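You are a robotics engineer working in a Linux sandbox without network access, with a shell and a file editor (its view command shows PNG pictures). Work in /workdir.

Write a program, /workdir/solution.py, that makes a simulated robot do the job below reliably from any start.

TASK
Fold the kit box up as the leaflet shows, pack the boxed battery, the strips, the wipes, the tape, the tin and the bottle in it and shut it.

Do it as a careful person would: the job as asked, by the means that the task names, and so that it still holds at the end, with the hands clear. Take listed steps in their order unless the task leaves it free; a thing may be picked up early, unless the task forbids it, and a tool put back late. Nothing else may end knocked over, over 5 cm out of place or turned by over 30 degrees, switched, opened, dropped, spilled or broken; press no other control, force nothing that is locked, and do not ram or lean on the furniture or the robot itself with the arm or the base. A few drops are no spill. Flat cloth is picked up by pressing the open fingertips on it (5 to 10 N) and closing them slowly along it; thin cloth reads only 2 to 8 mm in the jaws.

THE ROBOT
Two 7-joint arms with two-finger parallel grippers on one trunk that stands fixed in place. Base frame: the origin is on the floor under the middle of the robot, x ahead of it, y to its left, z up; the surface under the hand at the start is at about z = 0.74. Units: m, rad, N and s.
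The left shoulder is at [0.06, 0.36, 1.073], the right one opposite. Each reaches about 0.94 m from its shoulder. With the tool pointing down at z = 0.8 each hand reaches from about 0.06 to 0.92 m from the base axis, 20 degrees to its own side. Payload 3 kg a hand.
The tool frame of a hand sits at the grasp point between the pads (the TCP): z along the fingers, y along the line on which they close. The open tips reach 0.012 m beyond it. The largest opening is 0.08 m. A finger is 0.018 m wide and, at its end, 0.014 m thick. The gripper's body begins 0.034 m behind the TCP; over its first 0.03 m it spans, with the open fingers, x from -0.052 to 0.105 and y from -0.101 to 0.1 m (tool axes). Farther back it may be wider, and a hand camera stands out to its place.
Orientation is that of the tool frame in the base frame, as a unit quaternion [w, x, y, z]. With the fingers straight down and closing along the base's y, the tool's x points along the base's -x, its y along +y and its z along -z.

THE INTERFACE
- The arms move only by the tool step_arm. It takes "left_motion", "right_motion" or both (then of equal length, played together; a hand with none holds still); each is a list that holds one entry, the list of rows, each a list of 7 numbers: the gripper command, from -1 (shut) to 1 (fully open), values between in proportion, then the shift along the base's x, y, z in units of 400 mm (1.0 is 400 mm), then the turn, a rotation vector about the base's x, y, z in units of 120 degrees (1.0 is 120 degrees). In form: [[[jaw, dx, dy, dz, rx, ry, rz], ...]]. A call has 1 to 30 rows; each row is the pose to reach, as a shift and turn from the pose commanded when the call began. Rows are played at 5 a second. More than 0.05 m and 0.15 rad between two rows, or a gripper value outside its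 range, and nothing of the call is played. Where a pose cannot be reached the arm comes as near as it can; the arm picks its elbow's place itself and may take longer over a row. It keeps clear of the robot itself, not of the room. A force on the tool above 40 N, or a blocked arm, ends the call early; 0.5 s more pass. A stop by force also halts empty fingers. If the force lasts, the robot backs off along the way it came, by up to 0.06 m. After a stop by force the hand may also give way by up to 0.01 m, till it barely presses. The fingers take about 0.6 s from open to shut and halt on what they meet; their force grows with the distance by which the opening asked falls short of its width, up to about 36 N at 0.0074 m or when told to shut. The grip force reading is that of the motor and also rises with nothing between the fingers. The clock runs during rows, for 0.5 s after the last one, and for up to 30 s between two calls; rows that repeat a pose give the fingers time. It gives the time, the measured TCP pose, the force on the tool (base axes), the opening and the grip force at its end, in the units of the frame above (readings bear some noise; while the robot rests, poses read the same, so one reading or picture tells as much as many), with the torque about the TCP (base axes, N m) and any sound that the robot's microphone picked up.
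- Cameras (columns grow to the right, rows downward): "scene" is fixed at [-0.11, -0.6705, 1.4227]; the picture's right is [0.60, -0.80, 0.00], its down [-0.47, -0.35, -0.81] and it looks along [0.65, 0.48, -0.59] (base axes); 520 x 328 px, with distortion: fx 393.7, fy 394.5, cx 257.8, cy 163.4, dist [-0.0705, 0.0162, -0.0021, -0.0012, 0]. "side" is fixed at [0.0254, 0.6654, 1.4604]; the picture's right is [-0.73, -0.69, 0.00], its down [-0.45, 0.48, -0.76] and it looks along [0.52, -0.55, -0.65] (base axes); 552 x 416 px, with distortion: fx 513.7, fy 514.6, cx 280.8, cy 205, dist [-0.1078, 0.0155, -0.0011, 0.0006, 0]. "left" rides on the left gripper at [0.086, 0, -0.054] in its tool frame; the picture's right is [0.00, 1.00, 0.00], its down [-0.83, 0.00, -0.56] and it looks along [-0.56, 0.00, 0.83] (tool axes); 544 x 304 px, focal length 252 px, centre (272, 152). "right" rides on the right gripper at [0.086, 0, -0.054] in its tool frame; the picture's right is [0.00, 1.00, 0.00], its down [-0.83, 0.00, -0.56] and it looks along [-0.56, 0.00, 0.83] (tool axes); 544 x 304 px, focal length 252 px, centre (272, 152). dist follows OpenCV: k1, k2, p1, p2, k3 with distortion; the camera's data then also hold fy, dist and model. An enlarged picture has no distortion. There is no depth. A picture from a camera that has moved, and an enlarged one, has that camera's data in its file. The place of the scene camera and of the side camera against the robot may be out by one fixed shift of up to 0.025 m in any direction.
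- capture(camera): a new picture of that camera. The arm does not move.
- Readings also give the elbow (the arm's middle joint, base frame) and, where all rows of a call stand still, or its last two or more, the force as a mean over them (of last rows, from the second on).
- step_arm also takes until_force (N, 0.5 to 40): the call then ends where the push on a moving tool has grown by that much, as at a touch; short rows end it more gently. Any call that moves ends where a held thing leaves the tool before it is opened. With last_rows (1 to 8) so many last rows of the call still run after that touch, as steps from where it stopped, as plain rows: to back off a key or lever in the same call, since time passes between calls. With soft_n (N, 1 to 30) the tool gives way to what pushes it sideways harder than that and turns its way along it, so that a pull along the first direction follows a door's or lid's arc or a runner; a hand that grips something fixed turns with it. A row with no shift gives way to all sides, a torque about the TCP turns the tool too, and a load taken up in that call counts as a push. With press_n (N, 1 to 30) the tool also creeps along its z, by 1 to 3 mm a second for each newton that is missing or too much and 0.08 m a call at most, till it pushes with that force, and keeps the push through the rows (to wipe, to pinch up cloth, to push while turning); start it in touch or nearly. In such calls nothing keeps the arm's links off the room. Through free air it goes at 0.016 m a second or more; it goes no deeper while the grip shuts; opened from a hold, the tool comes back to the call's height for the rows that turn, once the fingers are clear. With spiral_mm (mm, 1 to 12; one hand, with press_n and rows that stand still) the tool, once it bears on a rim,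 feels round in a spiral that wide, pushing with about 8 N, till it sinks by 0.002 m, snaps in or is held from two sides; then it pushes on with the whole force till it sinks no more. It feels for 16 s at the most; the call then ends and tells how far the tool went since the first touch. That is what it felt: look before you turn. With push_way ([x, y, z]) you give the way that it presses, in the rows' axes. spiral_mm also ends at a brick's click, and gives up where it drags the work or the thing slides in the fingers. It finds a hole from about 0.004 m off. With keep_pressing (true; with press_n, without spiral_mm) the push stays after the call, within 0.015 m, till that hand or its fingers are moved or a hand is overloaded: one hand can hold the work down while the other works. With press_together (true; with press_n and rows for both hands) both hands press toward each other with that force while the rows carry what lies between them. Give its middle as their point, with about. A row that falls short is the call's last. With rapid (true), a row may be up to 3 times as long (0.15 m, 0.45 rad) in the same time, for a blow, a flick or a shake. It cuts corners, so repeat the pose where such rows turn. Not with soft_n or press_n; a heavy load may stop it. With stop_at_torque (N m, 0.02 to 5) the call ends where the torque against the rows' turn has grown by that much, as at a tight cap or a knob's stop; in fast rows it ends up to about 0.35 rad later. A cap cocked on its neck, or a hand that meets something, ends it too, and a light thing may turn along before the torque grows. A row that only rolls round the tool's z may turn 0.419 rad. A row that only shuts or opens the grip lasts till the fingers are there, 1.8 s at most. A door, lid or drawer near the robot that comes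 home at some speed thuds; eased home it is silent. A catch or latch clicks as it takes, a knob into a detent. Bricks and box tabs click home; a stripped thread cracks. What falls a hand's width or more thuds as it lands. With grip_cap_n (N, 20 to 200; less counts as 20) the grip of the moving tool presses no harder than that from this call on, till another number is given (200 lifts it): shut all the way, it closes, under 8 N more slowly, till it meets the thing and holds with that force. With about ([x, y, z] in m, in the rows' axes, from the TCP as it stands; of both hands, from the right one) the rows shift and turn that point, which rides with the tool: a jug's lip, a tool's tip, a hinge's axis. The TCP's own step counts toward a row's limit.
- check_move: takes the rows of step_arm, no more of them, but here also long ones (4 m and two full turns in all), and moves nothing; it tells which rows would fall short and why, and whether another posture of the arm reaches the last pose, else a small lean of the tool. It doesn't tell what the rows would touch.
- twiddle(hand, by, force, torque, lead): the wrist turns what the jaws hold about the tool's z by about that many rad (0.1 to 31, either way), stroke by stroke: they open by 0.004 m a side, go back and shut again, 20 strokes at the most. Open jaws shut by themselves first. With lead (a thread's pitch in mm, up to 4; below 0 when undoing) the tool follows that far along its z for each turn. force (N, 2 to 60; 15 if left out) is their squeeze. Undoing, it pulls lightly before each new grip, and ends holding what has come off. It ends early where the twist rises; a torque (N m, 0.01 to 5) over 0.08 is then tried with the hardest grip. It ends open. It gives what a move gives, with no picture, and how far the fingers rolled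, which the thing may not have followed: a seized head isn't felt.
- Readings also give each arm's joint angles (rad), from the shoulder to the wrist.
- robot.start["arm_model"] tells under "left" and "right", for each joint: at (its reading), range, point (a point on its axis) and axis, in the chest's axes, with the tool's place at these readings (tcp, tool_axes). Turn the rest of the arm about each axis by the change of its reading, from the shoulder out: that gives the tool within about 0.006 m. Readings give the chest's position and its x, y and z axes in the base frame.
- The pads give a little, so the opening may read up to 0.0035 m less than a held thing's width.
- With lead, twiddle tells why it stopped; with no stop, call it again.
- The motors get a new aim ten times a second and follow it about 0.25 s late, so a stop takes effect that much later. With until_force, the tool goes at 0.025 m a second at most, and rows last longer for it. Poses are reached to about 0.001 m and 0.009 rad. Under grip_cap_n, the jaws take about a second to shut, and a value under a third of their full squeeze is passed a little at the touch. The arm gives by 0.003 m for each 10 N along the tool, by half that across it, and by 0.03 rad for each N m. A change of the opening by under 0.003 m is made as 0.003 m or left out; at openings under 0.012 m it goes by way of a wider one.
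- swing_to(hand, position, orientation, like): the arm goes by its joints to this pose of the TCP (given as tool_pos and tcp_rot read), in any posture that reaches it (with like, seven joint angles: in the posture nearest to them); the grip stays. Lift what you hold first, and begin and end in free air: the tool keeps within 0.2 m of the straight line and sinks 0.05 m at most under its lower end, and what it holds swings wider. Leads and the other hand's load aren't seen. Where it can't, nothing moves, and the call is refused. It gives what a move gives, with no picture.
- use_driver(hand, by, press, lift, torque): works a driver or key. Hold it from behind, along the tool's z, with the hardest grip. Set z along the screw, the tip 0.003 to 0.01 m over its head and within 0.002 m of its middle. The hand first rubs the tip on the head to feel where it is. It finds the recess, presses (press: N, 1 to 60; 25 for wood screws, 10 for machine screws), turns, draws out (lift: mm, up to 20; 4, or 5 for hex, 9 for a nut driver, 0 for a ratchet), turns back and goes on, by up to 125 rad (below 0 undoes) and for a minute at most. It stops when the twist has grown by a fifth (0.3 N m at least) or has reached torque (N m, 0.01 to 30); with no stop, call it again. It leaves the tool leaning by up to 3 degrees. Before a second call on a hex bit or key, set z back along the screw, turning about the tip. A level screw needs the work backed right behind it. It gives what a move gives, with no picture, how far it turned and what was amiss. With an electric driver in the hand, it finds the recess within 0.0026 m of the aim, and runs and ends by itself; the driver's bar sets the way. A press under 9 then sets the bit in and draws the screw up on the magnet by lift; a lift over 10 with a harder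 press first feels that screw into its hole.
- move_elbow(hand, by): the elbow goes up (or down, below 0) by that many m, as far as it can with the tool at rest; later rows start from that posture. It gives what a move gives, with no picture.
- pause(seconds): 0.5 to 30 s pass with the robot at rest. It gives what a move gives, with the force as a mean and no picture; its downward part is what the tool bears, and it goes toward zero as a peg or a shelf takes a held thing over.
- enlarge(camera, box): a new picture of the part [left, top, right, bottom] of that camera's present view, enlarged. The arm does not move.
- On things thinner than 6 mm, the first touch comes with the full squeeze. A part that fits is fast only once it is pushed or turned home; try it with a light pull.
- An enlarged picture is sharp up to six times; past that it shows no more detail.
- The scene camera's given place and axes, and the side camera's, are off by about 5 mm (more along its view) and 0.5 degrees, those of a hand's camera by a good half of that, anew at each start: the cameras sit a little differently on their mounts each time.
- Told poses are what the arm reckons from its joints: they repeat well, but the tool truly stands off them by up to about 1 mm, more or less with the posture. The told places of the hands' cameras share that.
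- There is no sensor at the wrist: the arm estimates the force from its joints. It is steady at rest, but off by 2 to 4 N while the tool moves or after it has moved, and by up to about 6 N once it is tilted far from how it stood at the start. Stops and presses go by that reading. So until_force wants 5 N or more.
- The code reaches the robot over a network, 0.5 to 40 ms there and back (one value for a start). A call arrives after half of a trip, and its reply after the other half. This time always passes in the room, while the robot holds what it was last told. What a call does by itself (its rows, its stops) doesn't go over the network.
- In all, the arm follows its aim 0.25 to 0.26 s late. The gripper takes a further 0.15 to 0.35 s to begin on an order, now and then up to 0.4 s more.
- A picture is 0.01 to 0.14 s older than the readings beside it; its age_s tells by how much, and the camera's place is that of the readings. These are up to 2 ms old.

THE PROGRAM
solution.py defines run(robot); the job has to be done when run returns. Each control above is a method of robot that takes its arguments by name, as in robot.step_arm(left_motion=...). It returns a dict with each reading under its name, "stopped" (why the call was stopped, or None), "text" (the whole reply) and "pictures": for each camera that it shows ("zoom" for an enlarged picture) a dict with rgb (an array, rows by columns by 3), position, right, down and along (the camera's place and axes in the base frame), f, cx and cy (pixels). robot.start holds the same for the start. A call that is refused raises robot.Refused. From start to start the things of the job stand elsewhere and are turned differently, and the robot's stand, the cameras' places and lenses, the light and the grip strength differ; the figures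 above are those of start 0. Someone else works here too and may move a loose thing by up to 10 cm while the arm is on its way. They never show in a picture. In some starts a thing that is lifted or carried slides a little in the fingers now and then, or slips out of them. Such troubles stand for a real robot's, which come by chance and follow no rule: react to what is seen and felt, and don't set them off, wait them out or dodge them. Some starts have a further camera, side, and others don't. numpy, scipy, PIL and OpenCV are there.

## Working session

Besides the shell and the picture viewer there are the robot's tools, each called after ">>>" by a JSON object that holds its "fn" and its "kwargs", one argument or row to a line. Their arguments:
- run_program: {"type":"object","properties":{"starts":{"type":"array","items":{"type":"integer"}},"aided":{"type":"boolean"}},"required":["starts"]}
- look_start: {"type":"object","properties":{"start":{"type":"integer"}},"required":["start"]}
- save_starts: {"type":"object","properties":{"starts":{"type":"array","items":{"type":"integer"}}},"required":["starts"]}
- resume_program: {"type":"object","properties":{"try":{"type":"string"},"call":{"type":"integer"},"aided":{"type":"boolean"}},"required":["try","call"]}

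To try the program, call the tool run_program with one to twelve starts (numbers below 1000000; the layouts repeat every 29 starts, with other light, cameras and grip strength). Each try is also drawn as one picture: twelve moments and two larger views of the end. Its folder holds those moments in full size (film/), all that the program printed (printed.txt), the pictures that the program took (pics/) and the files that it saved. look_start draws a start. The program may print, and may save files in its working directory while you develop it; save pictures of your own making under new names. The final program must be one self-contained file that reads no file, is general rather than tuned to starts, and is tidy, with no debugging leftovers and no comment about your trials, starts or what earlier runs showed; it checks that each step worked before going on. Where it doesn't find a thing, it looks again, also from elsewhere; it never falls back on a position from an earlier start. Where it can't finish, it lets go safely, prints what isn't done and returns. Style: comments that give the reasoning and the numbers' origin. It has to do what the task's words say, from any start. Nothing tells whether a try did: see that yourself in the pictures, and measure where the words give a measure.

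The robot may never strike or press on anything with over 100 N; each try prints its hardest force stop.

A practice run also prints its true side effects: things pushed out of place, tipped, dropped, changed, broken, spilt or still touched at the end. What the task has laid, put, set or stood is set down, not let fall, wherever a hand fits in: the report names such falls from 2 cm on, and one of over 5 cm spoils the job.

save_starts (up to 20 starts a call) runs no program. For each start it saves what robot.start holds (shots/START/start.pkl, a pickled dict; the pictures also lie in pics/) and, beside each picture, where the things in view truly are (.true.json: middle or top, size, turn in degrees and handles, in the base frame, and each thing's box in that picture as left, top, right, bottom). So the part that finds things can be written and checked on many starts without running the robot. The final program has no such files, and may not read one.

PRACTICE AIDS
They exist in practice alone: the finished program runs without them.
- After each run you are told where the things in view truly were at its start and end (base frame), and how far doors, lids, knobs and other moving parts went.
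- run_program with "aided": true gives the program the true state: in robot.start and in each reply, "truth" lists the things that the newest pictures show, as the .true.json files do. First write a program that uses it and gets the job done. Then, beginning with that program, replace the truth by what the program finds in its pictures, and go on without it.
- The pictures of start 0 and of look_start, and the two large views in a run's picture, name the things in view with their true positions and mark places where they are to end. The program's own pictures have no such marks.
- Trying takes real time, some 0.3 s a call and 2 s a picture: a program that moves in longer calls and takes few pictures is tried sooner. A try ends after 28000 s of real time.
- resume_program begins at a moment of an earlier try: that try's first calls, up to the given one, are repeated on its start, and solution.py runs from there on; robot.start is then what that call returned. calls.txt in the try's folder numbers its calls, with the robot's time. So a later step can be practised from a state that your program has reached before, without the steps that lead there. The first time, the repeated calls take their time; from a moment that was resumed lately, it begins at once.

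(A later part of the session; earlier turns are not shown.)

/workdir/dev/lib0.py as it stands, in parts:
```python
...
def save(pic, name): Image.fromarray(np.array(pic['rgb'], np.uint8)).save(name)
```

```bash
cd /workdir && cat dev/core.py && cat dev/dbg.py && cat dev/mk.sh dev/last.sh dev/l.sh
```

```text
import re

import numpy as np
import cv2
from scipy.spatial.transform import Rotation

DEG = np.pi / 180
TIP = np.array([0.0, 0.0, 12.0])


def turn(axis, degrees):
    return Rotation.from_rotvec(np.array(axis, float) * degrees * DEG).as_matrix()


def sin(a):
    return np.sin(a * DEG)


def cos(a):
    return np.cos(a * DEG)


def heading(a):
    return np.array([cos(a), sin(a), 0.0])


def attitude(camera, lean=0.0, toward=0.0):
    """Fingers down, the camera side facing `camera`; the hand's top then leans `toward` (headings, degrees)."""
    x, z = heading(camera), np.array([0.0, 0.0, -1.0])
    return turn(heading(toward + 90), lean) @ np.column_stack([x, np.cross(z, x), z])


def jaw_for(opening):
    return float(np.clip(opening / 40.0 - 1, -1, 1))


class Frame:
    def __init__(self, x, y, yaw, mirror=False, z=740.0):
        self.origin, self.yaw, self.mirror = np.array([x, y, z], float), yaw, mirror
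        self.axes = turn([0, 0, 1], yaw) @ np.diag([-1.0 if mirror else 1.0, 1, 1])
        self.flip = np.diag([1, -1.0 if mirror else 1.0, 1])

    def point(self, p):
        return self.origin + self.axes @ np.array(p, float)

    def local(self, p):
        return self.axes.T @ (np.array(p, float) - self.origin)

    def way(self, d):
        return [float(a) for a in self.axes @ np.array(d, float)]

    def pose(self, p, R, part=TIP):
        """TCP pose that puts the tool's point `part` at p."""
        return self.point(np.array(p, float) - R @ np.array(part, float)), self.axes @ R @ self.flip

    def unpose(self, pose, part=TIP):
        R = self.axes.T @ pose[1] @ self.flip
        return self.local(pose[0]) + R @ np.array(part, float), R


class Arms:
    def __init__(self, robot):
        self.robot, self.last = robot, robot.start
        self.aim = {h: self.pose(h) for h in ('left', 'right')}
        self.jaw = {h: jaw_for(self.opening(h)) for h in ('left', 'right')}
        self.unsure = set()

    def pose(self, hand):
        w, x, y, z = self.last[hand + '_tcp_rot']
        return np.array(self.last[hand + '_tool_pos']) * 1000, Rotation.from_quat([x, y, z, w]).as_matrix()

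    def opening(self, hand):
        return self.last[hand + '_opening'] * 1000

    def force(self, hand):
        return np.array(self.last[hand + '_wrist_force'], float)

    def heard(self, sound):
        return sum(line.count(sound) for line in self.last['text'].splitlines() if line.startswith('heard'))

    def route(self, hand, poses, opening=None, step=40.0, twist=8.0):
        """Rows through the poses, at most `step` mm and `twist` degrees apart."""
        (p0, R0), rows, jaw = self.aim[hand], [], self.jaw[hand] if opening is None else jaw_for(opening)
        for pose in poses:
            p, R = pose[:2]
            jaw = jaw_for(pose[2]) if len(pose) > 2 else jaw
            w = Rotation.from_matrix(R @ R0.T).as_rotvec()
            n = int(max(1, np.ceil(np.linalg.norm(p - p0) / step), np.ceil(np.linalg.norm(w) / DEG / twist)))
            rows += [(p0 + (p - p0) * k / n, Rotation.from_rotvec(w * k / n).as_matrix() @ R0, jaw) for k in range(1, n + 1)]
            p0, R0 = p, R
        return rows

    def play(self, routes, carrying=False, **options):
        n = max(len(r) for r in routes.values())
        routes = {h: r + [r[-1]] * (n - len(r)) for h, r in routes.items()}
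        done = slips = 0
        while done < n:
            end, motions = min(n, done + 30), {}
            for hand, rows in routes.items():
                p0, R0 = self.aim[hand]
                motions[hand] = [[j, *((p - p0) / 400), *(Rotation.from_matrix(R @ R0.T).as_rotvec() / (120 * DEG))]
                                 for p, R, j in rows[done:end]]
                wide = [k for k, row in enumerate(motions[hand]) if np.abs(row[1:]).max() > 0.99]
                end = min([end] + [done + k for k in wide])
            self.last = self.robot.step_arm(**{h + '_motion': [[[float(a) for a in row] for row in m[:end - done]]]
                                               for h, m in motions.items()}, **options)
            for hand, rows in routes.items():
                p, R, self.jaw[hand] = rows[end - 1]
                self.aim[hand] = (p, R)
                if 'press_n' in options:
                    way = np.array(options.get('push_way', R[:, 2]))
                    self.aim[hand] = (p + way * (way @ (self.pose(hand)[0] - p) - 0.25 * way @ self.force(hand)), R)
                    self.unsure.add(hand)
                if self.last['stopped']:
                    self.aim[hand] = self.pose(hand)
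                    self.unsure.add(hand)
            why = self.last['stopped']
            if why and 'left the tool' in why and not carrying and slips < 6:
                row = re.search(r'row (\d+)', why)
                end, slips = done + (int(row.group(1)) - 1 if row else 0), slips + 1
            elif why:
                return False
            done = end
        return True

    def move(self, hand, *poses, opening=None, step=40.0, twist=8.0, free=False, **options):
        ok = self.play({hand: self.route(hand, poses or [self.aim[hand]], opening, step, twist)}, **options)
        if free and ok:
            self.resync(hand)
        return ok

    def resync(self, hand):
        if hand in self.unsure or np.linalg.norm(self.pose(hand)[0] - self.aim[hand][0]) > 1.5:
            self.aim[hand] = self.pose(hand)
            self.unsure.discard(hand)

    def pause(self, seconds):
        self.last = self.robot.pause(seconds=seconds)
import pickle, copy, time
from PIL import Image
def log(*a):
    with open('log.txt','a') as f: print(*a,file=f)
SH={'lid flap':'flap','right lid wing':'Rwing','left lid wing':'Lwing','lid':'lid','left front ear':'LFe','right front ear':'RFe','left back ear':'LBe','right back ear':'RBe','back wall':'back','left side':'Ls','right side':'Rs','front wall':'front','wall top':'top','inner wall':'inner'}
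def things(r):
    t=r.get('truth') or []
    return t['things'] if isinstance(t,dict) else t
def tr(r):
    o={}
    for x in things(r):
        n=x['name']
        if n=='kit box': o['box']=(x['centre'],x['yaw'],x['tilt'])
        elif 'now' in x: o[SH[n[8:]]]=x['now']
    return o
class Spy:
    """counts calls, keeps the newest reply and the program state before each call"""
    def __init__(s,robot,n0=0,states=None):
        s._r=robot; s.n=n0; s.start=robot.start; s.Refused=robot.Refused; s.reply=robot.start; s.states=states or {}; s.job=None
    def mark(s):
        if s.job is not None:
            a=s.job.arms
            s.states[s.n]=copy.deepcopy(dict(aim=a.aim,jaw=a.jaw,unsure=a.unsure,job={k:(('Frame',v.__dict__) if isinstance(v,Frame) else v) for k,v in s.job.__dict__.items() if k not in('arms','robot','eyes')}))
    def __getattr__(s,name):
        f=getattr(s._r,name)
        def call(**kw):
            s.mark(); r=f(**kw); s.n+=1; s.reply=r
            if r.get('stopped'): log(f'   #{s.n} STOP','touch' if 'as much as was asked' in r['stopped'] else r['stopped'][:160])
            for l in r.get('text','').split('\n'):
                if any(w in l.lower() for w in('sound','heard','short','click','thud')): log(f'   #{s.n} {l[:200]}')
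                if 'out of reach' in l and STRICT[0] and name!='check_move': raise AssertionError(l)
            return r
        return call
    def dump(s):
        s.mark(); pickle.dump(s.states,open('states.pkl','wb'))
def show(job,tag,*hands,keys=None):
    a=job.arms; spy=a.robot; t=tr(spy.reply); s=f"#{spy.n} {tag}: t={a.last['clock']:.0f} "
    for h in hands:
        p,R=job.box.unpose(a.pose(h)); F=job.box.axes.T@a.force(h)
        s+=f"{h[0]}({p[0]:.1f},{p[1]:.1f},{p[2]:.1f}) F({F[0]:.0f},{F[1]:.0f},{F[2]:.0f}) op{a.opening(h):.0f} "
    bx=t.pop('box',None)
    s+=(f"B={bx[0][0]*1000:.0f},{bx[0][1]*1000:.0f},{bx[0][2]*1000:.0f},{bx[1]:.0f},{bx[2]} " if bx else '')+' '.join(f'{k}={v:.{PREC[0]}f}' for k,v in t.items() if abs(v)>1.5)
    log(s)
def dproj(c,P):
    d=np.array(P)/1000-c['position']; z=d@c['along']
    return c['cx']+c['f']*(d@c['right'])/z, c['cy']+c['f']*(d@c['down'])/z
SNAPS=[]; STRICT=[1]; PREC=[0]
def snap(job,P,cam='scene',w=200,tag=''):
    spy=job.arms.robot
    if not hasattr(job,'cams'): job.cams={}
    if cam not in job.cams or cam in('left','right'):
        c=spy.capture(camera=cam)['pictures'][cam]; job.cams[cam]={k:v for k,v in c.items() if k!='rgb'}; job.cams[cam]['shape']=np.array(c['rgb']).shape
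    c=job.cams[cam]; P=job.box.point(P); u,v=dproj(c,P); k=c['f']*w/1000/np.linalg.norm(P/1000-c['position']); H,W=c['shape'][:2]
    r=spy.enlarge(camera=cam,box=[int(max(0,u-k)),int(max(0,v-k*.62)),int(min(W,u+k)),int(min(H,v+k*.62))])
    im=cv2.resize(np.array(r['pictures']['zoom']['rgb'],np.uint8),(480,300),interpolation=cv2.INTER_AREA)
    cv2.putText(im,f'#{spy.n} {tag}',(4,16),0,0.55,(255,255,0),1,cv2.LINE_AA); SNAPS.append(im); return r
def sheet(ims,name,cols=3):
    ims=list(ims)
    if not ims: return
    while len(ims)%cols and len(ims)>cols: ims.append(ims[0]*0)
    Image.fromarray(np.vstack([np.hstack(ims[i:i+cols]) for i in range(0,len(ims),cols)])).save(name)
def true_frame(r):
    """box pose from the truth, yaw refined with the pivots of parts hinged on the floor"""
    T={x['name']:x for x in things(r)}; b=T['kit box']; c=np.array(b['centre'][:2])*1000; yaw=b['yaw']
    P={'left side':(-106.5,0),'right side':(106.5,0),'front wall':(0,-89),'back wall':(0,89)}
    num=0; den=1/0.29**2
    for n,q in P.items():
        x=T.get('kit box '+n)
        if x:
            d=np.array(x['pivot'][:2])*1000-c; e=(np.degrees(np.arctan2(d[1],d[0])-np.arctan2(q[1],q[0]))-yaw+180)%360-180
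            w=(np.hypot(*q)*np.pi/180/0.41)**2; num+=w*e; den+=w
    yaw+=num/den
    return Frame(c[0],c[1],yaw,mirror=abs((yaw+180)%360-180)<90)
def thaw(v):
    if isinstance(v,tuple) and len(v)==2 and isinstance(v[0],str) and v[0]=='Frame':
        f=Frame(0,0,0); f.__dict__.update(v[1]); return f
    return v
def harness(robot,make,body,resume=None):
    n0,states=0,None
    if resume:
        states={k:v for k,v in pickle.load(open(f'/workdir/runs/{resume[0]}/states.pkl','rb')).items() if k<=resume[1]}; n0=resume[1]
    spy=Spy(robot,n0,states); job=make(spy)
    if resume:
        st=copy.deepcopy(states[n0]); a=job.arms; a.aim,a.jaw,a.unsure=st['aim'],st['jaw'],st['unsure']; job.__dict__.update({k:thaw(v) for k,v in st['job'].items()})
        if 'left_tool_pos' not in robot.start: pass
    spy.job=job
    try: body(job)
    finally:
        sheet(SNAPS,'s.png'); spy.dump()
#!/bin/bash
# usage: mk.sh files... ; builds solution.py
cd /workdir; cat dev/core.py dev/dbg.py "$@" > solution.py; python3 -c "import ast;ast.parse(open('solution.py').read())"; date +%T
#!/bin/bash
cd /workdir; date +%T; d=$(ls -d runs/* | tail -1); echo $d; cat $d/log.txt;  rm -f tmp/s.png; cp $d/s.png tmp/s.png 2>/dev/null; true
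#!/bin/bash
cd /workdir; dev/last.sh | sed 's/ [LR]s=[0-9.]*//g; s/ [LR]Be=[0-9.]*//g; s/ front=[0-9.]*//; s/ inner=[0-9.]*//; s/ top=[0-9.]*//' | cut -c1-190
```

```bash
cd /workdir && cat dev/job.py && cat dev/x.py
```

```text
class Job:
    def __init__(self, robot):
        self.robot, self.arms = robot, Arms(robot)

    def locate(self):
        self.box = true_frame(self.robot.reply)
        self.F, self.B = ('right', 'left') if self.box.mirror else ('left', 'right')

    def tip(self, hand, part=TIP):
        return self.box.unpose(self.arms.aim[hand], part)

    def lift(self, hand, height=110):
        p, R = self.tip(hand)
        self.arms.move(hand, self.box.pose([p[0], p[1], max(p[2], height)], R), free=True)

    def over(self, hand, p, R, opening=None, height=110, part=TIP):
        """To p from above, by way of the travelling height."""
        q, Q = self.tip(hand)
        at = self.box.pose
        above = np.array(p, float) - R @ (np.array(part) - TIP)
        above[2] = max(height, above[2])
        self.arms.move(hand, at([q[0], q[1], max(q[2], height)], Q), at(above, R) + ((opening,) if opening is not None else ()), free=True)
        self.arms.move(hand, at(p, R, part), step=30, free=True)

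    def touch(self, hand, p, R, part=TIP):
        for _ in range(3):
            through = self.arms.move(hand, self.box.pose(np.array(p) - [0, 0, 3], R, part), step=1.5, until_force=7)
            height = self.box.unpose(self.arms.pose(hand), part)[0][2]
            if through or height < p[2] + 1.5:
                break
        self.arms.aim[hand] = self.box.pose([p[0], p[1], height], R, part)
        return height

    def grab_edge(self, hand, holder, edge, out, R, push=13):
        """Sets the side of the shut fingers against the card's edge."""
        arms, at, o = self.arms, self.box.pose, heading(out)
        part = TIP + np.array([9, 13, 0]) * np.round(R.T @ -o)
        edge, up = np.array([edge[0], edge[1], 0.0]), np.array([0, 0, 1.0])
        self.over(hand, edge - o * 9 + up * 7, R, 0, part=part)
        top = self.touch(hand, edge - o * 9 + up * 3, R, part)
        log('top', top)
        arms.move(hand, at(edge - o * 9 + up * (top + 3), R, part), at(edge + o * 5 + up * (top + 3), R, part), step=8)
        arms.move(hand, *[at(edge + o * 5 + up * (top - d), R, part) for d in (0, 1, 1.6, 2.2)])
        show(self, 'down', hand)
        if arms.force(holder)[2] < 12:
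            self.bear(holder)
        arms.move(hand, at(edge - o * 0.5 + up * (top - 2.2), R, part), step=2)
        show(self, 'met', hand)
        ok = arms.play({hand: arms.route(hand, [arms.aim[hand]] * 7)}, press_n=push, push_way=self.box.way(-o))
        show(self, 'preload', hand, holder)
        assert ok
        return part

    def hold(self, hand, u, v, R, opening=0, push=25, top=3):
        low = max((R @ [a, b, 0])[2] for a in (-9, 9) for b in (-opening / 2 - 13, opening / 2 + 13))
        self.over(hand, [u, v, top + low + 5], R, opening)
        self.touch(hand, [u, v, top + low], R)
        self.bear(hand, push)

    def fold_flat(self, hand, holder, hinge, out, length, R, angle, hold=6, push=13, aside=(0, 0, 0)):
        """hinge: point on the crease; out: heading from the crease to the free edge."""
        arms, at, o, up = self.arms, self.box.pose, heading(out), np.array([0, 0, 1.0])
        hinge = np.array([hinge[0], hinge[1], 0.0])
        way = self.box.way(-o)
        part = self.grab_edge(hand, holder, hinge + aside + o * length, out, R, push)
        p = self.tip(hand, part)[0]
        arc = [at(p + up * length * sin(a) - o * length * (1 - cos(a)), R, part) for a in list(np.arange(1, 10, 1.25)) + list(np.arange(10, 33, 2)) + [32] * 4]
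        arms.play({hand: arms.route(hand, arc)}, press_n=push, push_way=way)
        show(self, 'lifted', hand)
        q = self.box.unpose(arms.pose(hand), part)[0]
        shift = (q - hinge) @ o - length * cos(32)
        assert abs(shift) < 8
        hinge += o * shift
        show(self, f'shift {hinge}')
        arms.move(hand, at(q + o * 3 + up * 8, R, part), at(hinge + aside + o * (length + 6) + up * (q[2] + 8), R, part),
                  at(hinge + o * (length + 6) + up * (q[2] + 8), R, part), step=15, free=True)
        arms.move(hand, at(hinge + o * (length + 2) + up * 2.2, R, part), step=15)
        show(self, 'again', hand)
        p = self.tip(hand, part)[0]
        arc = [at(p + up * length * (sin(a) - sin(14)) - o * length * (cos(14) - cos(a)), R, part) for a in [14] * 5 + list(range(16, 61, 4))]
        arms.play({hand: arms.route(hand, arc)}, press_n=8, push_way=way)
        show(self, '60', hand)
        r = length - 12
        arc = [at(hinge + o * (length * cos(a) + 1.5) + up * (length * sin(a) - 11.5), R, part) for a in (68, 76, 84)]
        arc += [at(hinge + o * (r * cos(a) + 1.5 * sin(a)) + up * (1.5 + r * sin(a) - 1.5 * cos(a)), R, part) for a in np.linspace(92, angle, int((angle - 92) / 8) + 1)]
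        assert arms.move(hand, *arc)
        show(self, 'folded', hand)
        arms.pause(hold)
        arms.move(hand, *arc[-2:2:-2], at(hinge + o * 20 + up * r, R, part), free=True)
        show(self, 'released', hand)


    def drag(self, hand, goal):
        arms, R, spot = self.arms, attitude(0), [0, 45, 3]
        self.hold(hand, 0, 45, R, opening=80, push=9)
        z = self.tip(hand)[0][2]
        arms.play({hand: arms.route(hand, [goal.pose([0, 45, z], R)] * 2, step=10, twist=3)}, press_n=9, push_way=[0, 0, -1])
        show(self, 'dragged', hand)
        self.box = goal
        self.lift(hand, 30)

    def fold_ear(self, hand, su, sv, angle=150, hold=6):
        arms, at = self.arms, self.box.pose
        tilt = turn([0, 1, 0], su * 4)
        foot = np.array([su * 106.5, sv * 85.7, 1.5])

        def grip(a, h=31):
            spin = turn([0, 0, 1], su * sv * a)
            return at(foot + tilt @ (spin @ [0, sv * 38, 0] + [0, 0, h]), tilt @ spin @ attitude(-90 * su * sv))
        p, R = self.box.unpose(grip(0))
        self.over(hand, p, R, 40, height=75)
        arms.move(hand, opening=0, grip_cap_n=20)
        show(self, 'pinched', hand)
        arms.move(hand, *[grip(a) for a in np.linspace(0, angle, 20)[1:]])
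        show(self, 'ear', hand)
        arms.pause(hold)
        arms.move(hand, *[grip(a) for a in np.linspace(angle, 90, 9)[1:]])
        arms.move(hand, opening=30)
        arms.move(hand, grip(90, 80), free=True)
        show(self, 'ear released', hand)



    def bear(self, hand, push=25):
        self.arms.play({hand: self.arms.route(hand, [self.arms.aim[hand]] * 3)}, press_n=push, keep_pressing=True, push_way=[0, 0, -1])

    def raise_front(self, hand, holder):
        arms, at, R = self.arms, self.box.pose, attitude(0)
        way = self.box.way([0, 1, 0])
        part = self.grab_edge(hand, holder, [0, -194.5], -90, R, 11)
        p = self.tip(hand, part)[0]
        arc = lambda h: at(p + [0, h * h / 190, h], R, part)
        arms.play({hand: arms.route(hand, [arc(h) for h in [1, 2, 3, 4, 6, 8] + list(range(10, 62, 3)) + [61] * 14])}, press_n=11, push_way=way)
        show(self, 'lifted', hand)
        q = self.box.unpose(arms.pose(hand), part)[0]
        p[1] = q[1] - 61 * 61 / 190
        arms.move(hand, *[arc(h) for h in (55, 48, 41, 34, 27)], at([0, -200, 24], R, part))
        show(self, 'eased', hand)
        arms.move(hand, at([0, -204, 24], R, part), at([0, -204, 4], R, part), step=10, free=True)
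        show(self, 'again', hand)

    def roll(self, hand, holder):
        arms, at, R = self.arms, self.box.pose, attitude(0)
        part = TIP + [0, -13, 0]
        way = self.box.way([0, 1, 0])
        arms.move(hand, at([0, -200, 13], R, part), at([0, -194, 13], R, part), step=4)
        arms.play({hand: arms.route(hand, [arms.aim[hand]] * 5)}, press_n=7, push_way=way)
        show(self, 'engaged', hand)
        p = self.tip(hand, part)[0]
        arms.play({hand: arms.route(hand, [at(p + [0, h * h / 130 + h * 0.3, h], R, part) for h in range(3, 53, 3)])}, press_n=7, push_way=way)
        show(self, 'up', hand)

        def state(front, top, inner, r, opening, lean):
            way = lambda a: np.array([0, -cos(a), sin(a)])
            slope = front + top + inner
            p = np.array([0, -89, 1.5]) + 50 * way(front) + 7 * way(front + top) + r * way(slope) + 1.5 * way(slope - 90)
            return at(p, attitude(0, lean, 90), TIP - [0, opening / 2 + 13, 0]) + (opening,)
        for s in ((48, 12, 11, 38, 0, 0), (66, 10, 9, 38, 0, 0), (83, 8, 7, 38, 0, 0), (91, 11, 9, 37, 25, 0), (92, 25, 13, 36, 50, 0), (91, 45, 13, 35, 50, 8),
                  (88, 58, 13, 34, 50, 15), (88, 72, 13, 34, 50, 25), (89, 78, 23, 34, 50, 33), (89, 78, 41, 34, 50, 42), (89, 80, 53, 34, 50, 45)):
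            assert arms.move(hand, state(*s), step=5, twist=3)
            show(self, f'roll {s}', hand)
        for inner, outer, w, lean in ((-64, -114, 37, 28), (-61, -106, 33, 12), (-60, -94, 29, 0), (-61, -92, 22, 0), (-63, -91, 17, 0)):
            assert arms.move(hand, at([0, inner, w], attitude(0, lean, 90), TIP - [0, (inner - outer) / 2, 0]) + (inner - outer,), step=3, twist=3)
            show(self, f'roll {inner}', hand)

    def latch(self, hand, holder):
        arms, at, R = self.arms, self.box.pose, attitude(0)
        down = dict(press_n=30, push_way=[0, 0, -1])
        self.lift(holder)
        arms.move(hand, at([0, -81, 17], R) + (20,), step=4)
        clicks = 0
        for rock in (2, 2.5, 3, 3):
            arms.move(hand, at([0, -85.7, 11], R), step=2, free=True)
            arms.move(hand, *[at([0, -85.7, 11], R)] * 3, opening=8.3, grip_cap_n=200)
            show(self, 'squeezed', hand)
            arms.move(hand, at([0, -85.7, -1], R), step=1.5)
            show(self, 'down', hand)
            arms.play({hand: arms.route(hand, [at([0, -85.7, -1], attitude(0, rock * a, 90)) for a in (1, 1, -1, -1) * 3 + (0, 0)])}, **down)
            clicks += arms.heard('click')
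            show(self, 'rocked', hand)
            arms.play({hand: arms.route(hand, [arms.aim[hand]] * 8, 12)}, **down)
            clicks += arms.heard('click')
            show(self, 'eased', hand)
            if clicks >= 2:
                break
        arms.move(hand, opening=70)
        self.lift(hand)
        show(self, 'away', hand)
        assert clicks >= 2

    def hold_front(self, hand):
        self.over(hand, [0, -85.7, 30], attitude(0), 40)
        self.arms.move(hand, *[self.arms.aim[hand]] * 4, opening=0, grip_cap_n=20)

    def raise_lid(self, hand, flap=77):
        arms, at = self.arms, self.box.pose
        pivot = np.array([0, 89, 1.5])

        def grip(a):
            spin = turn([1, 0, 0], a)
            return at(pivot + spin @ [0, 218 + 20 * cos(flap), 20 * sin(flap)], turn([1, 0, 0], flap - 90 + min(a, 48)) @ attitude(0))
        self.over(hand, *self.box.unpose(grip(0)), 40)
        arms.move(hand, *[grip(0)] * 4, opening=0, grip_cap_n=20)
        show(self, 'pinched', hand)
        arms.move(hand, *[grip(a) for a in range(3, 58, 3)])
        show(self, 'raised', hand)
        arms.pause(3)
        arms.move(hand, *[grip(a) for a in range(54, 26, -3)])
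        show(self, 'eased', hand)
        arms.move(hand, opening=50)
        show(self, 'open', hand)
        p, R = self.tip(hand)
        arms.move(hand, at(p - R[:, 2] * 45, R))
        show(self, 'clear', hand)

    def lid_pose(self, back, lid, r=152):
        way = lambda a: np.array([0, cos(a), sin(a)])
        hinge, slope = np.array([0, 89, 1.5]) + 50 * way(back), back + lid
        R = attitude(90, np.clip(60 - slope * 2 / 3, 0, 45), 90)
        if slope < 90:
            return self.box.pose(hinge + 168 * way(slope) + 1.5 * way(slope - 90), R, TIP - [9, 0, 16])
        return self.box.pose(hinge + r * way(slope) + 1.5 * way(slope - 90), R, TIP - [9, 0, 0])

    def pack(self, hand, x, y, yaw, width, u, v, camera):
        arms, at = self.arms, self.box.pose
        p = self.box.local([x, y, 747])
        along = self.box.axes.T @ heading(yaw)
        a = np.degrees(np.arctan2(along[1], along[0]))
        a = (a - camera + 90) % 180 - 90 + camera
        R = attitude(a)
        self.over(hand, p + [0, 0, 30], R, width + 24, height=260 if hand == self.B else 130)
        arms.pause(0.5); f0 = arms.force(hand)
        arms.move(hand, at(p, R), step=10)
        arms.move(hand, opening=0, grip_cap_n=20)
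        show(self, 'gripped', hand)
        arms.move(hand, at(p + [0, 0, 30], R), step=15, carrying=True)
        arms.pause(0.5); log('weight', arms.force(hand) - f0)
        self.over(hand, [u, v, 30], attitude(camera), height=260 if hand == self.B else 130)
        arms.move(hand, at([u, v, 10.3], attitude(camera)), step=4, carrying=True)
        show(self, 'set', hand)
        arms.move(hand, opening=width + 5)
        arms.move(hand, at([u, v, 30], attitude(camera)), step=10)
        self.over(hand, [60, -260 if hand == self.F else 330, 260 if hand == self.B else 130], attitude(camera), height=260 if hand == self.B else 130)
        show(self, 'out', hand)

    def on_lid(self, back, lid, r, lean, opening=80):
        way = lambda a: np.array([0, cos(a), sin(a)])
        hinge, slope = np.array([0, 89, 1.5]) + 50 * way(back), back + lid
        R = attitude(0, lean, 90)
        if slope < 90:
            return self.box.pose(hinge + 168 * way(slope) + 1.5 * way(slope - 90), R, TIP + [0, opening / 2 + 13, -16]) + (opening,)
        return self.box.pose(hinge + r * way(slope) + 1.5 * way(slope - 90), R, TIP + [0, opening / 2 + 13 * (lean < 180 - slope), 0]) + (opening,)

    def on_flap(self, lid, flap, d=26, off=0):
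        way = lambda a: np.array([0, cos(a), sin(a)])
        p = np.array([0, 89, 51.5]) + 168 * way(90 + lid) + d * way(90 + lid + flap) + (1.5 + off) * way(lid + flap)
        return self.box.pose(p, attitude(-90, 25, -90), TIP - [9, 0, 0])

    def shut(self):
        arms, at, F, B = self.arms, self.box.pose, self.F, self.B
        R, heel = attitude(-90, 45, -90), TIP + [9, 0, 0]
        toe = TIP - [9, 0, 0]
        self.over(F, [0, -98, 45], R, 0, part=toe, height=130)
        arms.move(F, at([0, -91, 45], R, toe), step=3)
        show(self, 'held', F)
        p, Q = self.box.unpose(self.on_lid(22, 0, 0, 35, 0))
        self.over(B, p + [0, 25, 0], Q, 0, height=220)
        for s in (25, 35, 45, 60, 75, 88):
            assert arms.move(B, self.on_lid(s - 6, 6, 0, min(35, 60 - s * 0.6), 0), step=15)
            show(self, f'slope {s}', B)
        for lid in (12, 25, 38, 50):
            assert arms.move(B, self.on_lid(89, lid, 152, 8, 0), step=12)
            show(self, f'lid {lid}', B, F)
        for lid, r, lean, opening in ((52, 148, 10, 20), (54, 140, 12, 40), (56, 130, 14, 60), (60, 112, 17, 80), (66, 88, 21, 80), (72, 62, 24, 80), (72, 74.5, 23.5, 80)):
            assert arms.move(B, self.on_lid(90, lid, r, lean, opening), step=10)
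            show(self, f'lid {lid}', B)
        snap(self, [0, 0, 60], 'side', 200)
        arms.move(F, at([0, -115, 48], R, toe), self.on_flap(72, 77, off=30), step=15)
        for lid, flap, off in ((72, 77, 5), (72, 77, 0), (72, 85, 0), (72, 95, 0), (73, 106, 0), (75, 106, 0), (77.5, 104, 0)):
            assert arms.move(F, self.on_flap(lid, flap, off=off), step=8 if off else 3)
            show(self, f'flap {lid} {flap}', F, B)
        snap(self, [0, -60, 60], 'scene', 120)
        arms.move(B, self.on_lid(90, 78, 75, 18), step=3)
        show(self, 'follow', B, F)
        p, Q = self.tip(F)
        arms.move(F, at(p + [0, -20, 4], Q), step=5)
        show(self, 'off flap', F, B)
        arms.move(F, at(p + [0, -20, 45], Q), at([0, -62, 98], Q, heel), step=15)
        assert tr(self.robot.reply)['flap'] > 85
        for h in (80, 70, 60, 56, 53):
            arms.move(F, at([0, -66, h], Q, heel), step=3)
            show(self, f'press {h}', F, B)
        arms.pause(5)
        self.lift(B, 150)
        show(self, 'B off', F, B)
        for h in (56, 62, 100):
            arms.move(F, at([0, -66, h], Q, heel), step=5)
            show(self, f'off {h}', F)
        self.over(F, [0, -200, 220], attitude(-90))
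        snap(self, [0, 0, 50], 'side', 200)
        show(self, 'end')
        for _ in range(2):
            arms.pause(10)
            show(self, 'later')
def run(robot):
    t0=time.time()
    arms=Arms(robot); out=[robot.start]
    for L,Rr in ((((380,260,1140),attitude(180,12,0)),((380,-300,1140),attitude(180,12,0))),
                 (((520,170,1080),attitude(90)),((520,-230,1080),attitude(270))),
                 (((600,200,1080),attitude(20)),((600,-260,1080),attitude(340)))):
        routes={}
        for h,(p,R) in (('left',L),('right',Rr)):
            q,Q=arms.aim[h]
            routes[h]=arms.route(h,[(np.array([q[0],q[1],max(q[2],1060)]),Q),(np.array(p,float),R),(np.array(p,float),R)],0)
        arms.play(routes); log(arms.last['text'][:300] if 'reach' in arms.last['text'] else '',arms.last['clock'],time.time()-t0)
        out+= [robot.capture(camera='left'),robot.capture(camera='right')]
    for o in out:
        for c in o['pictures'].values(): c['rgb']=np.array(c['rgb'],np.uint8)
    pickle.dump(out,open('views.pkl','wb')); log('done',t0,time.time())
```

```bash
cd /workdir && python3 - <<'E'
import pickle, numpy as np, cv2
from PIL import Image
v=pickle.load(open('runs/049_start29/views.pkl','rb'))
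print([list(x['pictures'].keys()) for x in v])
for k,c in v[0]['pictures'].items(): print(k,{a:(b if a!='rgb' else b.shape) for a,b in c.items()})
t=v[0]['truth']
for x in (t['things'] if isinstance(t,dict) else t): print(x)
ims=[v[0]['pictures']['left']['rgb'],v[0]['pictures']['right']['rgb']]+[list(x['pictures'].values())[0]['rgb'] for x in v[1:]]
Image.fromarray(np.vstack([np.hstack(ims[i:i+2]) for i in range(0,8,2)])).save('tmp/t.png')
E
cat dev/layouts.py dev/ortho.py
```

```text
[['scene', 'right', 'left', 'side'], ['left'], ['right'], ['left'], ['right'], ['left'], ['right']]
scene {'position': array([0.7604, 0.5174, 1.6271]), 'right': array([-0.8453,  0.5343,  0.    ]), 'down': array([ 0.4236,  0.67  , -0.6096]), 'along': array([-0.3257, -0.5153, -0.7927]), 'f': 285.2, 'cx': 257.8, 'cy': 163.4, 'fy': 285.8, 'dist': array([-0.0705,  0.0162, -0.0021, -0.0012,  0.    ]), 'model': 'radial', 'age_s': 0.081, 'rgb': (328, 520, 3)}
right {'position': array([ 0.427 , -0.3588,  1.0947]), 'right': array([3.0e-04, 1.0e+00, 1.1e-03]), 'down': array([ 0.8267, -0.0009,  0.5626]), 'along': array([ 5.626e-01,  7.000e-04, -8.267e-01]), 'f': 251.8, 'cx': 272.0, 'cy': 152.0, 'age_s': 0.047, 'rgb': (304, 544, 3)}
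left {'position': array([0.4109, 0.1372, 1.1336]), 'right': array([-0.    ,  1.    ,  0.0014]), 'down': array([ 8.257e-01, -7.000e-04,  5.642e-01]), 'along': array([ 0.5642,  0.0012, -0.8257]), 'f': 251.8, 'cx': 272.0, 'cy': 152.0, 'age_s': 0.044, 'rgb': (304, 544, 3)}
side {'position': array([0.1681, 0.1515, 1.8376]), 'right': array([-0.5271, -0.8498,  0.    ]), 'down': array([-0.7974,  0.4946, -0.3457]), 'along': array([ 0.2938, -0.1822, -0.9383]), 'f': 421.7, 'cx': 280.8, 'cy': 205.0, 'fy': 422.4, 'dist': array([-0.1078,  0.0155, -0.0011,  0.0006,  0.    ]), 'model': 'radial', 'age_s': 0.066, 'rgb': (416, 552, 3)}
{'name': 'kit box', 'centre': [0.446, -0.032, 0.741], 'size': [0.213, 0.178, 0.003], 'yaw': -158.0, 'tilt': 0, 'foot_top_z': [0.74, 0.743]}
{'name': 'boxed battery', 'centre': [0.569, 0.376, 0.748], 'size': [0.102, 0.048, 0.017], 'yaw': -137.0, 'tilt': 0, 'foot_top_z': [0.74, 0.757]}
{'name': 'kit box inside', 'top': [0.446, -0.034, 0.743], 'size': [0.186, 0.141], 'yaw': -158.0}
{'name': 'strips', 'centre': [0.537, -0.457, 0.748], 'size': [0.07, 0.04, 0.016], 'yaw': -13.0, 'tilt': 0, 'foot_top_z': [0.74, 0.756]}
{'name': 'wipes', 'centre': [0.529, 0.225, 0.749], 'size': [0.058, 0.046, 0.018], 'yaw': -56.0, 'tilt': 0, 'foot_top_z': [0.74, 0.758]}
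{'name': 'tape', 'centre': [0.355, -0.427, 0.75], 'size': [0.044, 0.044, 0.02], 'yaw': -60.0, 'tilt': 0, 'foot_top_z': [0.74, 0.76]}
{'name': 'tin', 'centre': [0.647, 0.205, 0.749], 'size': [0.04, 0.04, 0.018], 'yaw': 153.0, 'tilt': 0, 'foot_top_z': [0.74, 0.758]}
{'name': 'bottle', 'centre': [0.628, -0.455, 0.749], 'size': [0.07, 0.03, 0.018], 'yaw': -126.0, 'tilt': 0, 'foot_top_z': [0.74, 0.758]}
{'name': 'kit box lid flap', 'centre': [0.569, -0.336, 0.741], 'handles': [[0.574, -0.348, 0.741]], 'moves': 'turns', 'axis': [-0.93, -0.38, 0.0], 'pivot': [0.561, -0.317, 0.741], 'now': 0.0, 'shut_open': [90.0, 0.0]}
{'name': 'kit box right lid wing', 'centre': [0.418, -0.288, 0.741], 'handles': [[0.409, -0.304, 0.741]], 'moves': 'turns', 'axis': [-0.38, 0.93, 0.0], 'pivot': [0.435, -0.277, 0.741], 'now': 0.0, 'shut_open': [90.0, 0.0]}
{'name': 'kit box lid', 'centre': [0.53, -0.239, 0.741], 'moves': 'turns', 'axis': [-0.93, -0.38, 0.0], 'pivot': [0.498, -0.161, 0.741], 'now': 0.0, 'shut_open': [90.0, 0.0]}
{'name': 'kit box left front ear', 'centre': [0.524, 0.124, 0.741], 'handles': [[0.507, 0.141, 0.741]], 'moves': 'turns', 'axis': [0.93, 0.38, 0.0], 'pivot': [0.536, 0.097, 0.741], 'now': -0.0, 'shut_open': [90.0, 0.0]}
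{'name': 'kit box wall top', 'centre': [0.392, 0.1, 0.741], 'moves': 'turns', 'axis': [0.93, 0.38, 0.0], 'pivot': [0.393, 0.097, 0.741], 'now': -0.0, 'shut_open': [90.0, 0.0]}
{'name': 'kit box front wall', 'centre': [0.403, 0.074, 0.741], 'moves': 'turns', 'axis': [0.93, 0.38, 0.0], 'pivot': [0.412, 0.05, 0.741], 'now': -0.0, 'shut_open': [90.0, 0.0]}
{'name': 'kit box inner wall', 'centre': [0.382, 0.126, 0.741], 'handles': [[0.375, 0.141, 0.741]], 'moves': 'turns', 'axis': [0.93, 0.38, 0.0], 'pivot': [0.391, 0.103, 0.741], 'now': -0.0, 'shut_open': [90.0, 0.0]}
{'name': 'kit box left lid wing', 'centre': [0.643, -0.196, 0.741], 'handles': [[0.661, -0.202, 0.741]], 'moves': 'turns', 'axis': [0.38, -0.93, 0.0], 'pivot': [0.624, -0.201, 0.741], 'now': 0.0, 'shut_open': [90.0, 0.0]}
import pickle,json,numpy as np,cv2
from PIL import Image
def remap(c,X,Y,z):
    P=np.stack([X,Y,X*0+z],-1)-np.array(c['position']); Z=P@np.array(c['along']); x=(P@np.array(c['right']))/Z; y=(P@np.array(c['down']))/Z
    if 'dist' in c:
        k1,k2,p1,p2,k3=c['dist']; r=np.minimum(x*x+y*y,2); k=1+k1*r+k2*r*r
        x,y=x*k+2*p1*x*y+p2*(r+2*x*x),y*k+p1*(r+2*y*y)+2*p2*x*y
    return cv2.remap(np.array(c['rgb'],np.uint8),(c['cx']+c['f']*x-.5).astype('f4'),(c['cy']+c.get('fy',c['f'])*y-.5).astype('f4'),cv2.INTER_LINEAR)
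X,Y=np.meshgrid(np.arange(1.05,0.1,-0.005),np.arange(0.65,-0.7,-0.005),indexing='ij')
ims=[]
for s in range(29):
    d=pickle.load(open(f'shots/{s}/start.pkl','rb'))
    im=remap(d['pictures']['scene'],X,Y,0.74)
    for x in (0.3,0.5,0.7,0.9): im[int((1.05-x)/.005),::4]=(255,0,0)
    cv2.putText(im,str(s),(3,14),0,0.5,(255,255,0),2); ims.append(im)
ims.append(ims[0]*0)
Image.fromarray(np.vstack([np.hstack(ims[i:i+6]) for i in range(0,30,6)])).save('tmp/l.png')
import pickle,numpy as np,cv2
from PIL import Image
def ortho(c,cx,cy,yaw,x0,x1,y0,y1,res,z):
    u=np.arange(x0,x1,res); v=np.arange(y1,y0,-res); U,V=np.meshgrid(u,v)
    P=np.stack([cx+np.cos(yaw)*U-np.sin(yaw)*V, cy+np.sin(yaw)*U+np.cos(yaw)*V, U*0+z],-1)-np.array(c['position'])
    Z=P@np.array(c['along']); X=c['cx']+c['f']*(P@np.array(c['right']))/Z-.5; Y=c['cy']+c['f']*(P@np.array(c['down']))/Z-.5
    im=np.array(c['rgb'],np.uint8)
    return cv2.remap(im,X.astype('f4'),Y.astype('f4'),cv2.INTER_LINEAR),(X>0)&(X<im.shape[1]-1)&(Y>0)&(Y<im.shape[0]-1)
if __name__=='__main__':
    out=None
    for k in [0,7,14]+[k for k in range(21) if k%7]:
        c=pickle.load(open(f'runs/005_start15/c{k}.pkl','rb'))
        im,m=ortho(c,0.5,-0.026,np.radians(165.6),-0.17,0.17,-0.21,0.36,0.0004,0.743)
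        m&=im.astype(int).sum(-1)>0
        if k%7==0:
            im2,_=ortho(dict(c,rgb=np.broadcast_to((np.arange(304)<225)[:,None,None]*255,(304,544,3))),0.5,-0.026,np.radians(165.6),-0.17,0.17,-0.21,0.36,0.0004,0.743); m&=im2[...,0]>0
        out=im*0 if out is None else out
        out[m]=im[m]
    for x in range(-160,170,20):
        cv2.putText(out,str(x),(int((x+170)/.4)-12,12),0,0.35,(255,255,0),1); cv2.line(out,(int((x+170)/.4),14),(int((x+170)/.4),24),(255,255,0))
    for y in range(-200,360,20):
        cv2.putText(out,str(y),(12,int((360-y)/.4)+4),0,0.35,(255,255,0),1); cv2.line(out,(0,int((360-y)/.4)),(10,int((360-y)/.4)),(255,255,0))
    Image.fromarray(out).save('tmp/o.png')
```

View /workdir/tmp/t.png

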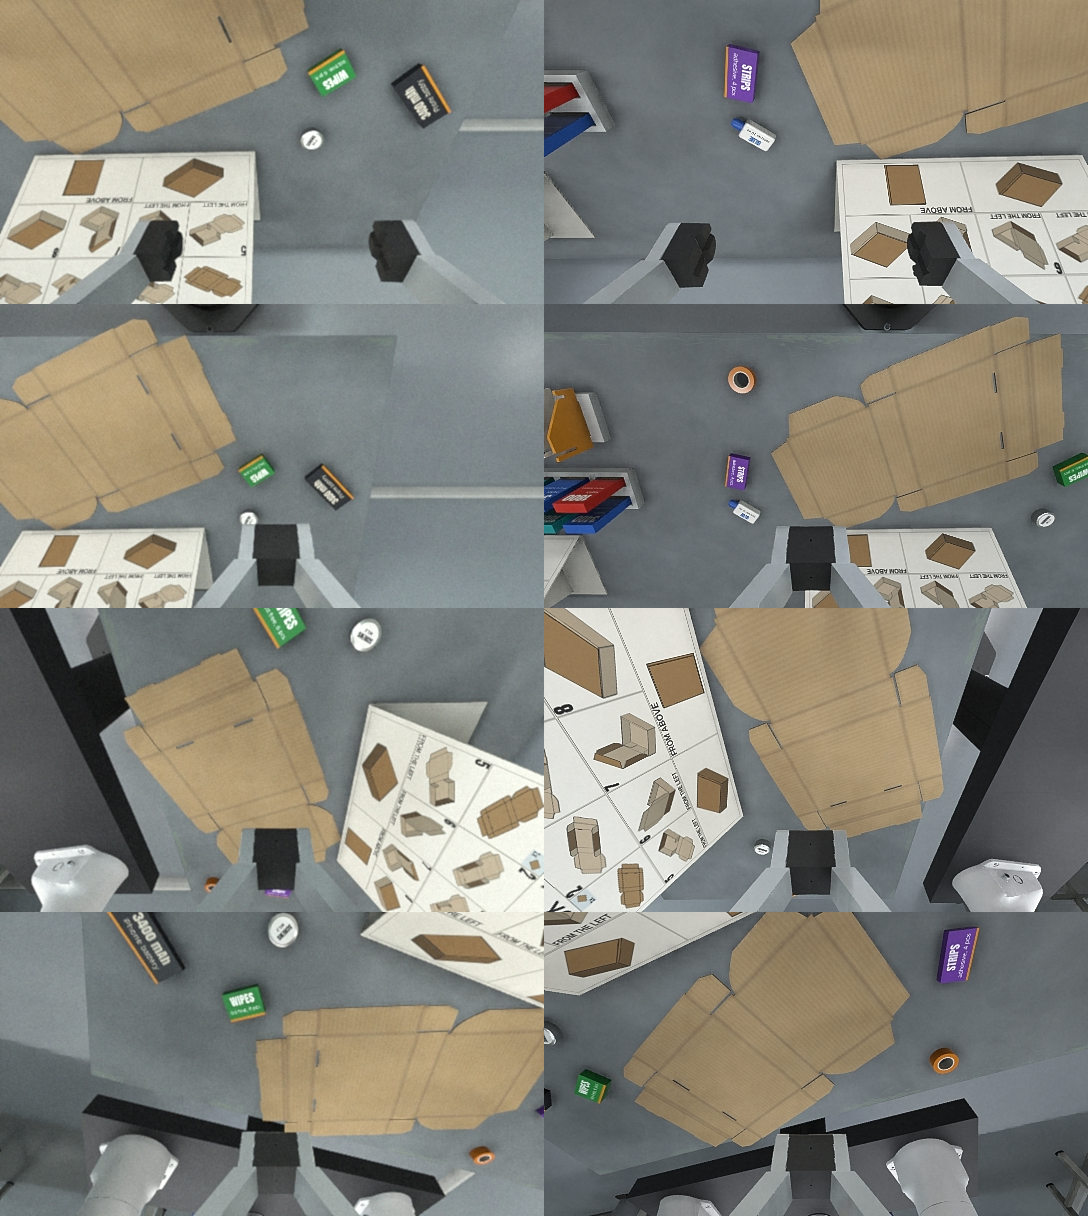

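View /workdir/tmp/l.png

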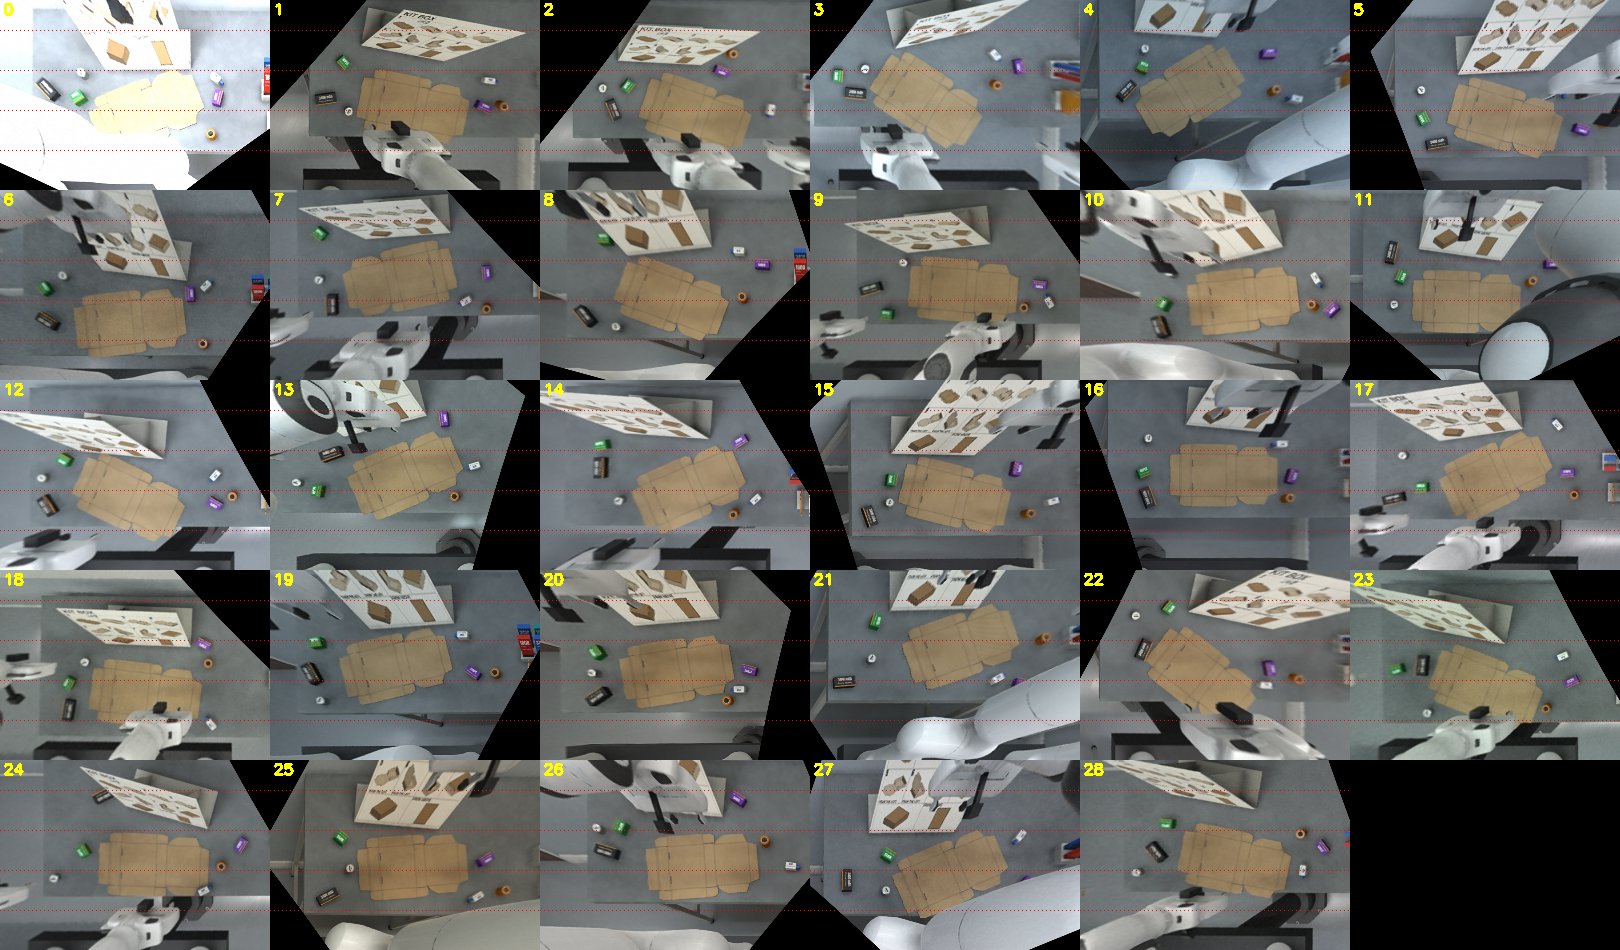

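```bash
cd /workdir && python3 - <<'E'
import pickle, numpy as np, cv2
from PIL import Image
ims=[]
for s in range(29):
    d=pickle.load(open(f'shots/{s}/start.pkl','rb'))
    for h in('left','right'):
        c=d['pictures'][h]
        im=cv2.resize(np.array(c['rgb'],np.uint8),(204,114),interpolation=cv2.INTER_AREA); cv2.putText(im,f'{s}{h[0]}',(2,12),0,0.45,(255,255,0),1); ims.append(im)
    if s<8:
        from scipy.spatial.transform import Rotation as R
        w,x,y,z=d['left_tcp_rot']; Q=R.from_quat([x,y,z,w]).as_matrix(); c=d['pictures']['left']
        print(s,np.round(Q.T@(np.array(c['position'])-d['left_tool_pos'])*1000,1),np.round(Q.T@c['along'],3),c['f'],np.round(d['left_tool_pos'],2),np.round(d['right_tool_pos'],2),d['chest position'] if 'chest position' in d else '')
while len(ims)%8: ims.append(ims[0]*0)
Image.fromarray(np.vstack([np.hstack(ims[i:i+8]) for i in range(0,len(ims),8)])).save('tmp/t.png')
print(d.keys())
E
```

```text
0 [ 86.9  -0.4 -53.4] [-0.563  0.     0.826] 251.8 [0.65 0.22 1.03] [ 0.49 -0.34  1.03] [-0.0001, 0.0001, 1.0729]
1 [ 85.6   0.4 -53.2] [-0.562 -0.001  0.827] 251.8 [0.59 0.25 1.01] [ 0.58 -0.28  1.04] [0.0001, -0.0, 1.073]
2 [ 86.8  -0.5 -52.9] [-0.563  0.001  0.827] 251.8 [0.5  0.13 1.04] [ 0.47 -0.25  1.02] [0.0, 0.0, 1.0728]
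3 [ 86.1  -0.5 -53.6] [-0.562 -0.002  0.827] 251.8 [0.59 0.35 0.99] [ 0.57 -0.16  1.04] [0.0001, 0.0001, 1.0731]
4 [ 85.4   0.3 -53.4] [-0.562  0.     0.827] 251.8 [0.64 0.25 1.  ] [ 0.53 -0.22  0.98] [0.0001, -0.0002, 1.073]
5 [ 85.9  -0.2 -53.5] [-0.563 -0.001  0.826] 251.8 [0.41 0.04 1.07] [ 0.49 -0.31  1.  ] [0.0001, -0.0002, 1.0729]
6 [ 86.1  -0.4 -52.9] [-0.564  0.001  0.826] 251.8 [0.55 0.27 0.98] [ 0.57 -0.2   1.  ] [0.0002, -0.0, 1.0729]
7 [ 85.5  -0.1 -53.4] [-0.564  0.001  0.826] 251.8 [0.62 0.17 1.04] [ 0.6  -0.22  1.08] [-0.0001, -0.0, 1.0729]
dict_keys(['stopped', 'text', 'clock', 'left_tool_pos', 'left_tcp_rot', 'left_wrist_force', 'left_ft_torque', 'left_opening', 'left_finger_force', 'left_joint angles', 'left_elbow', 'right_tool_pos', 'right_tcp_rot', 'right_wrist_force', 'right_ft_torque', 'right_opening', 'right_finger_force', 'right_joint angles', 'right_elbow', 'chest position', 'chest axes', 'pictures', 'arm_model'])
```

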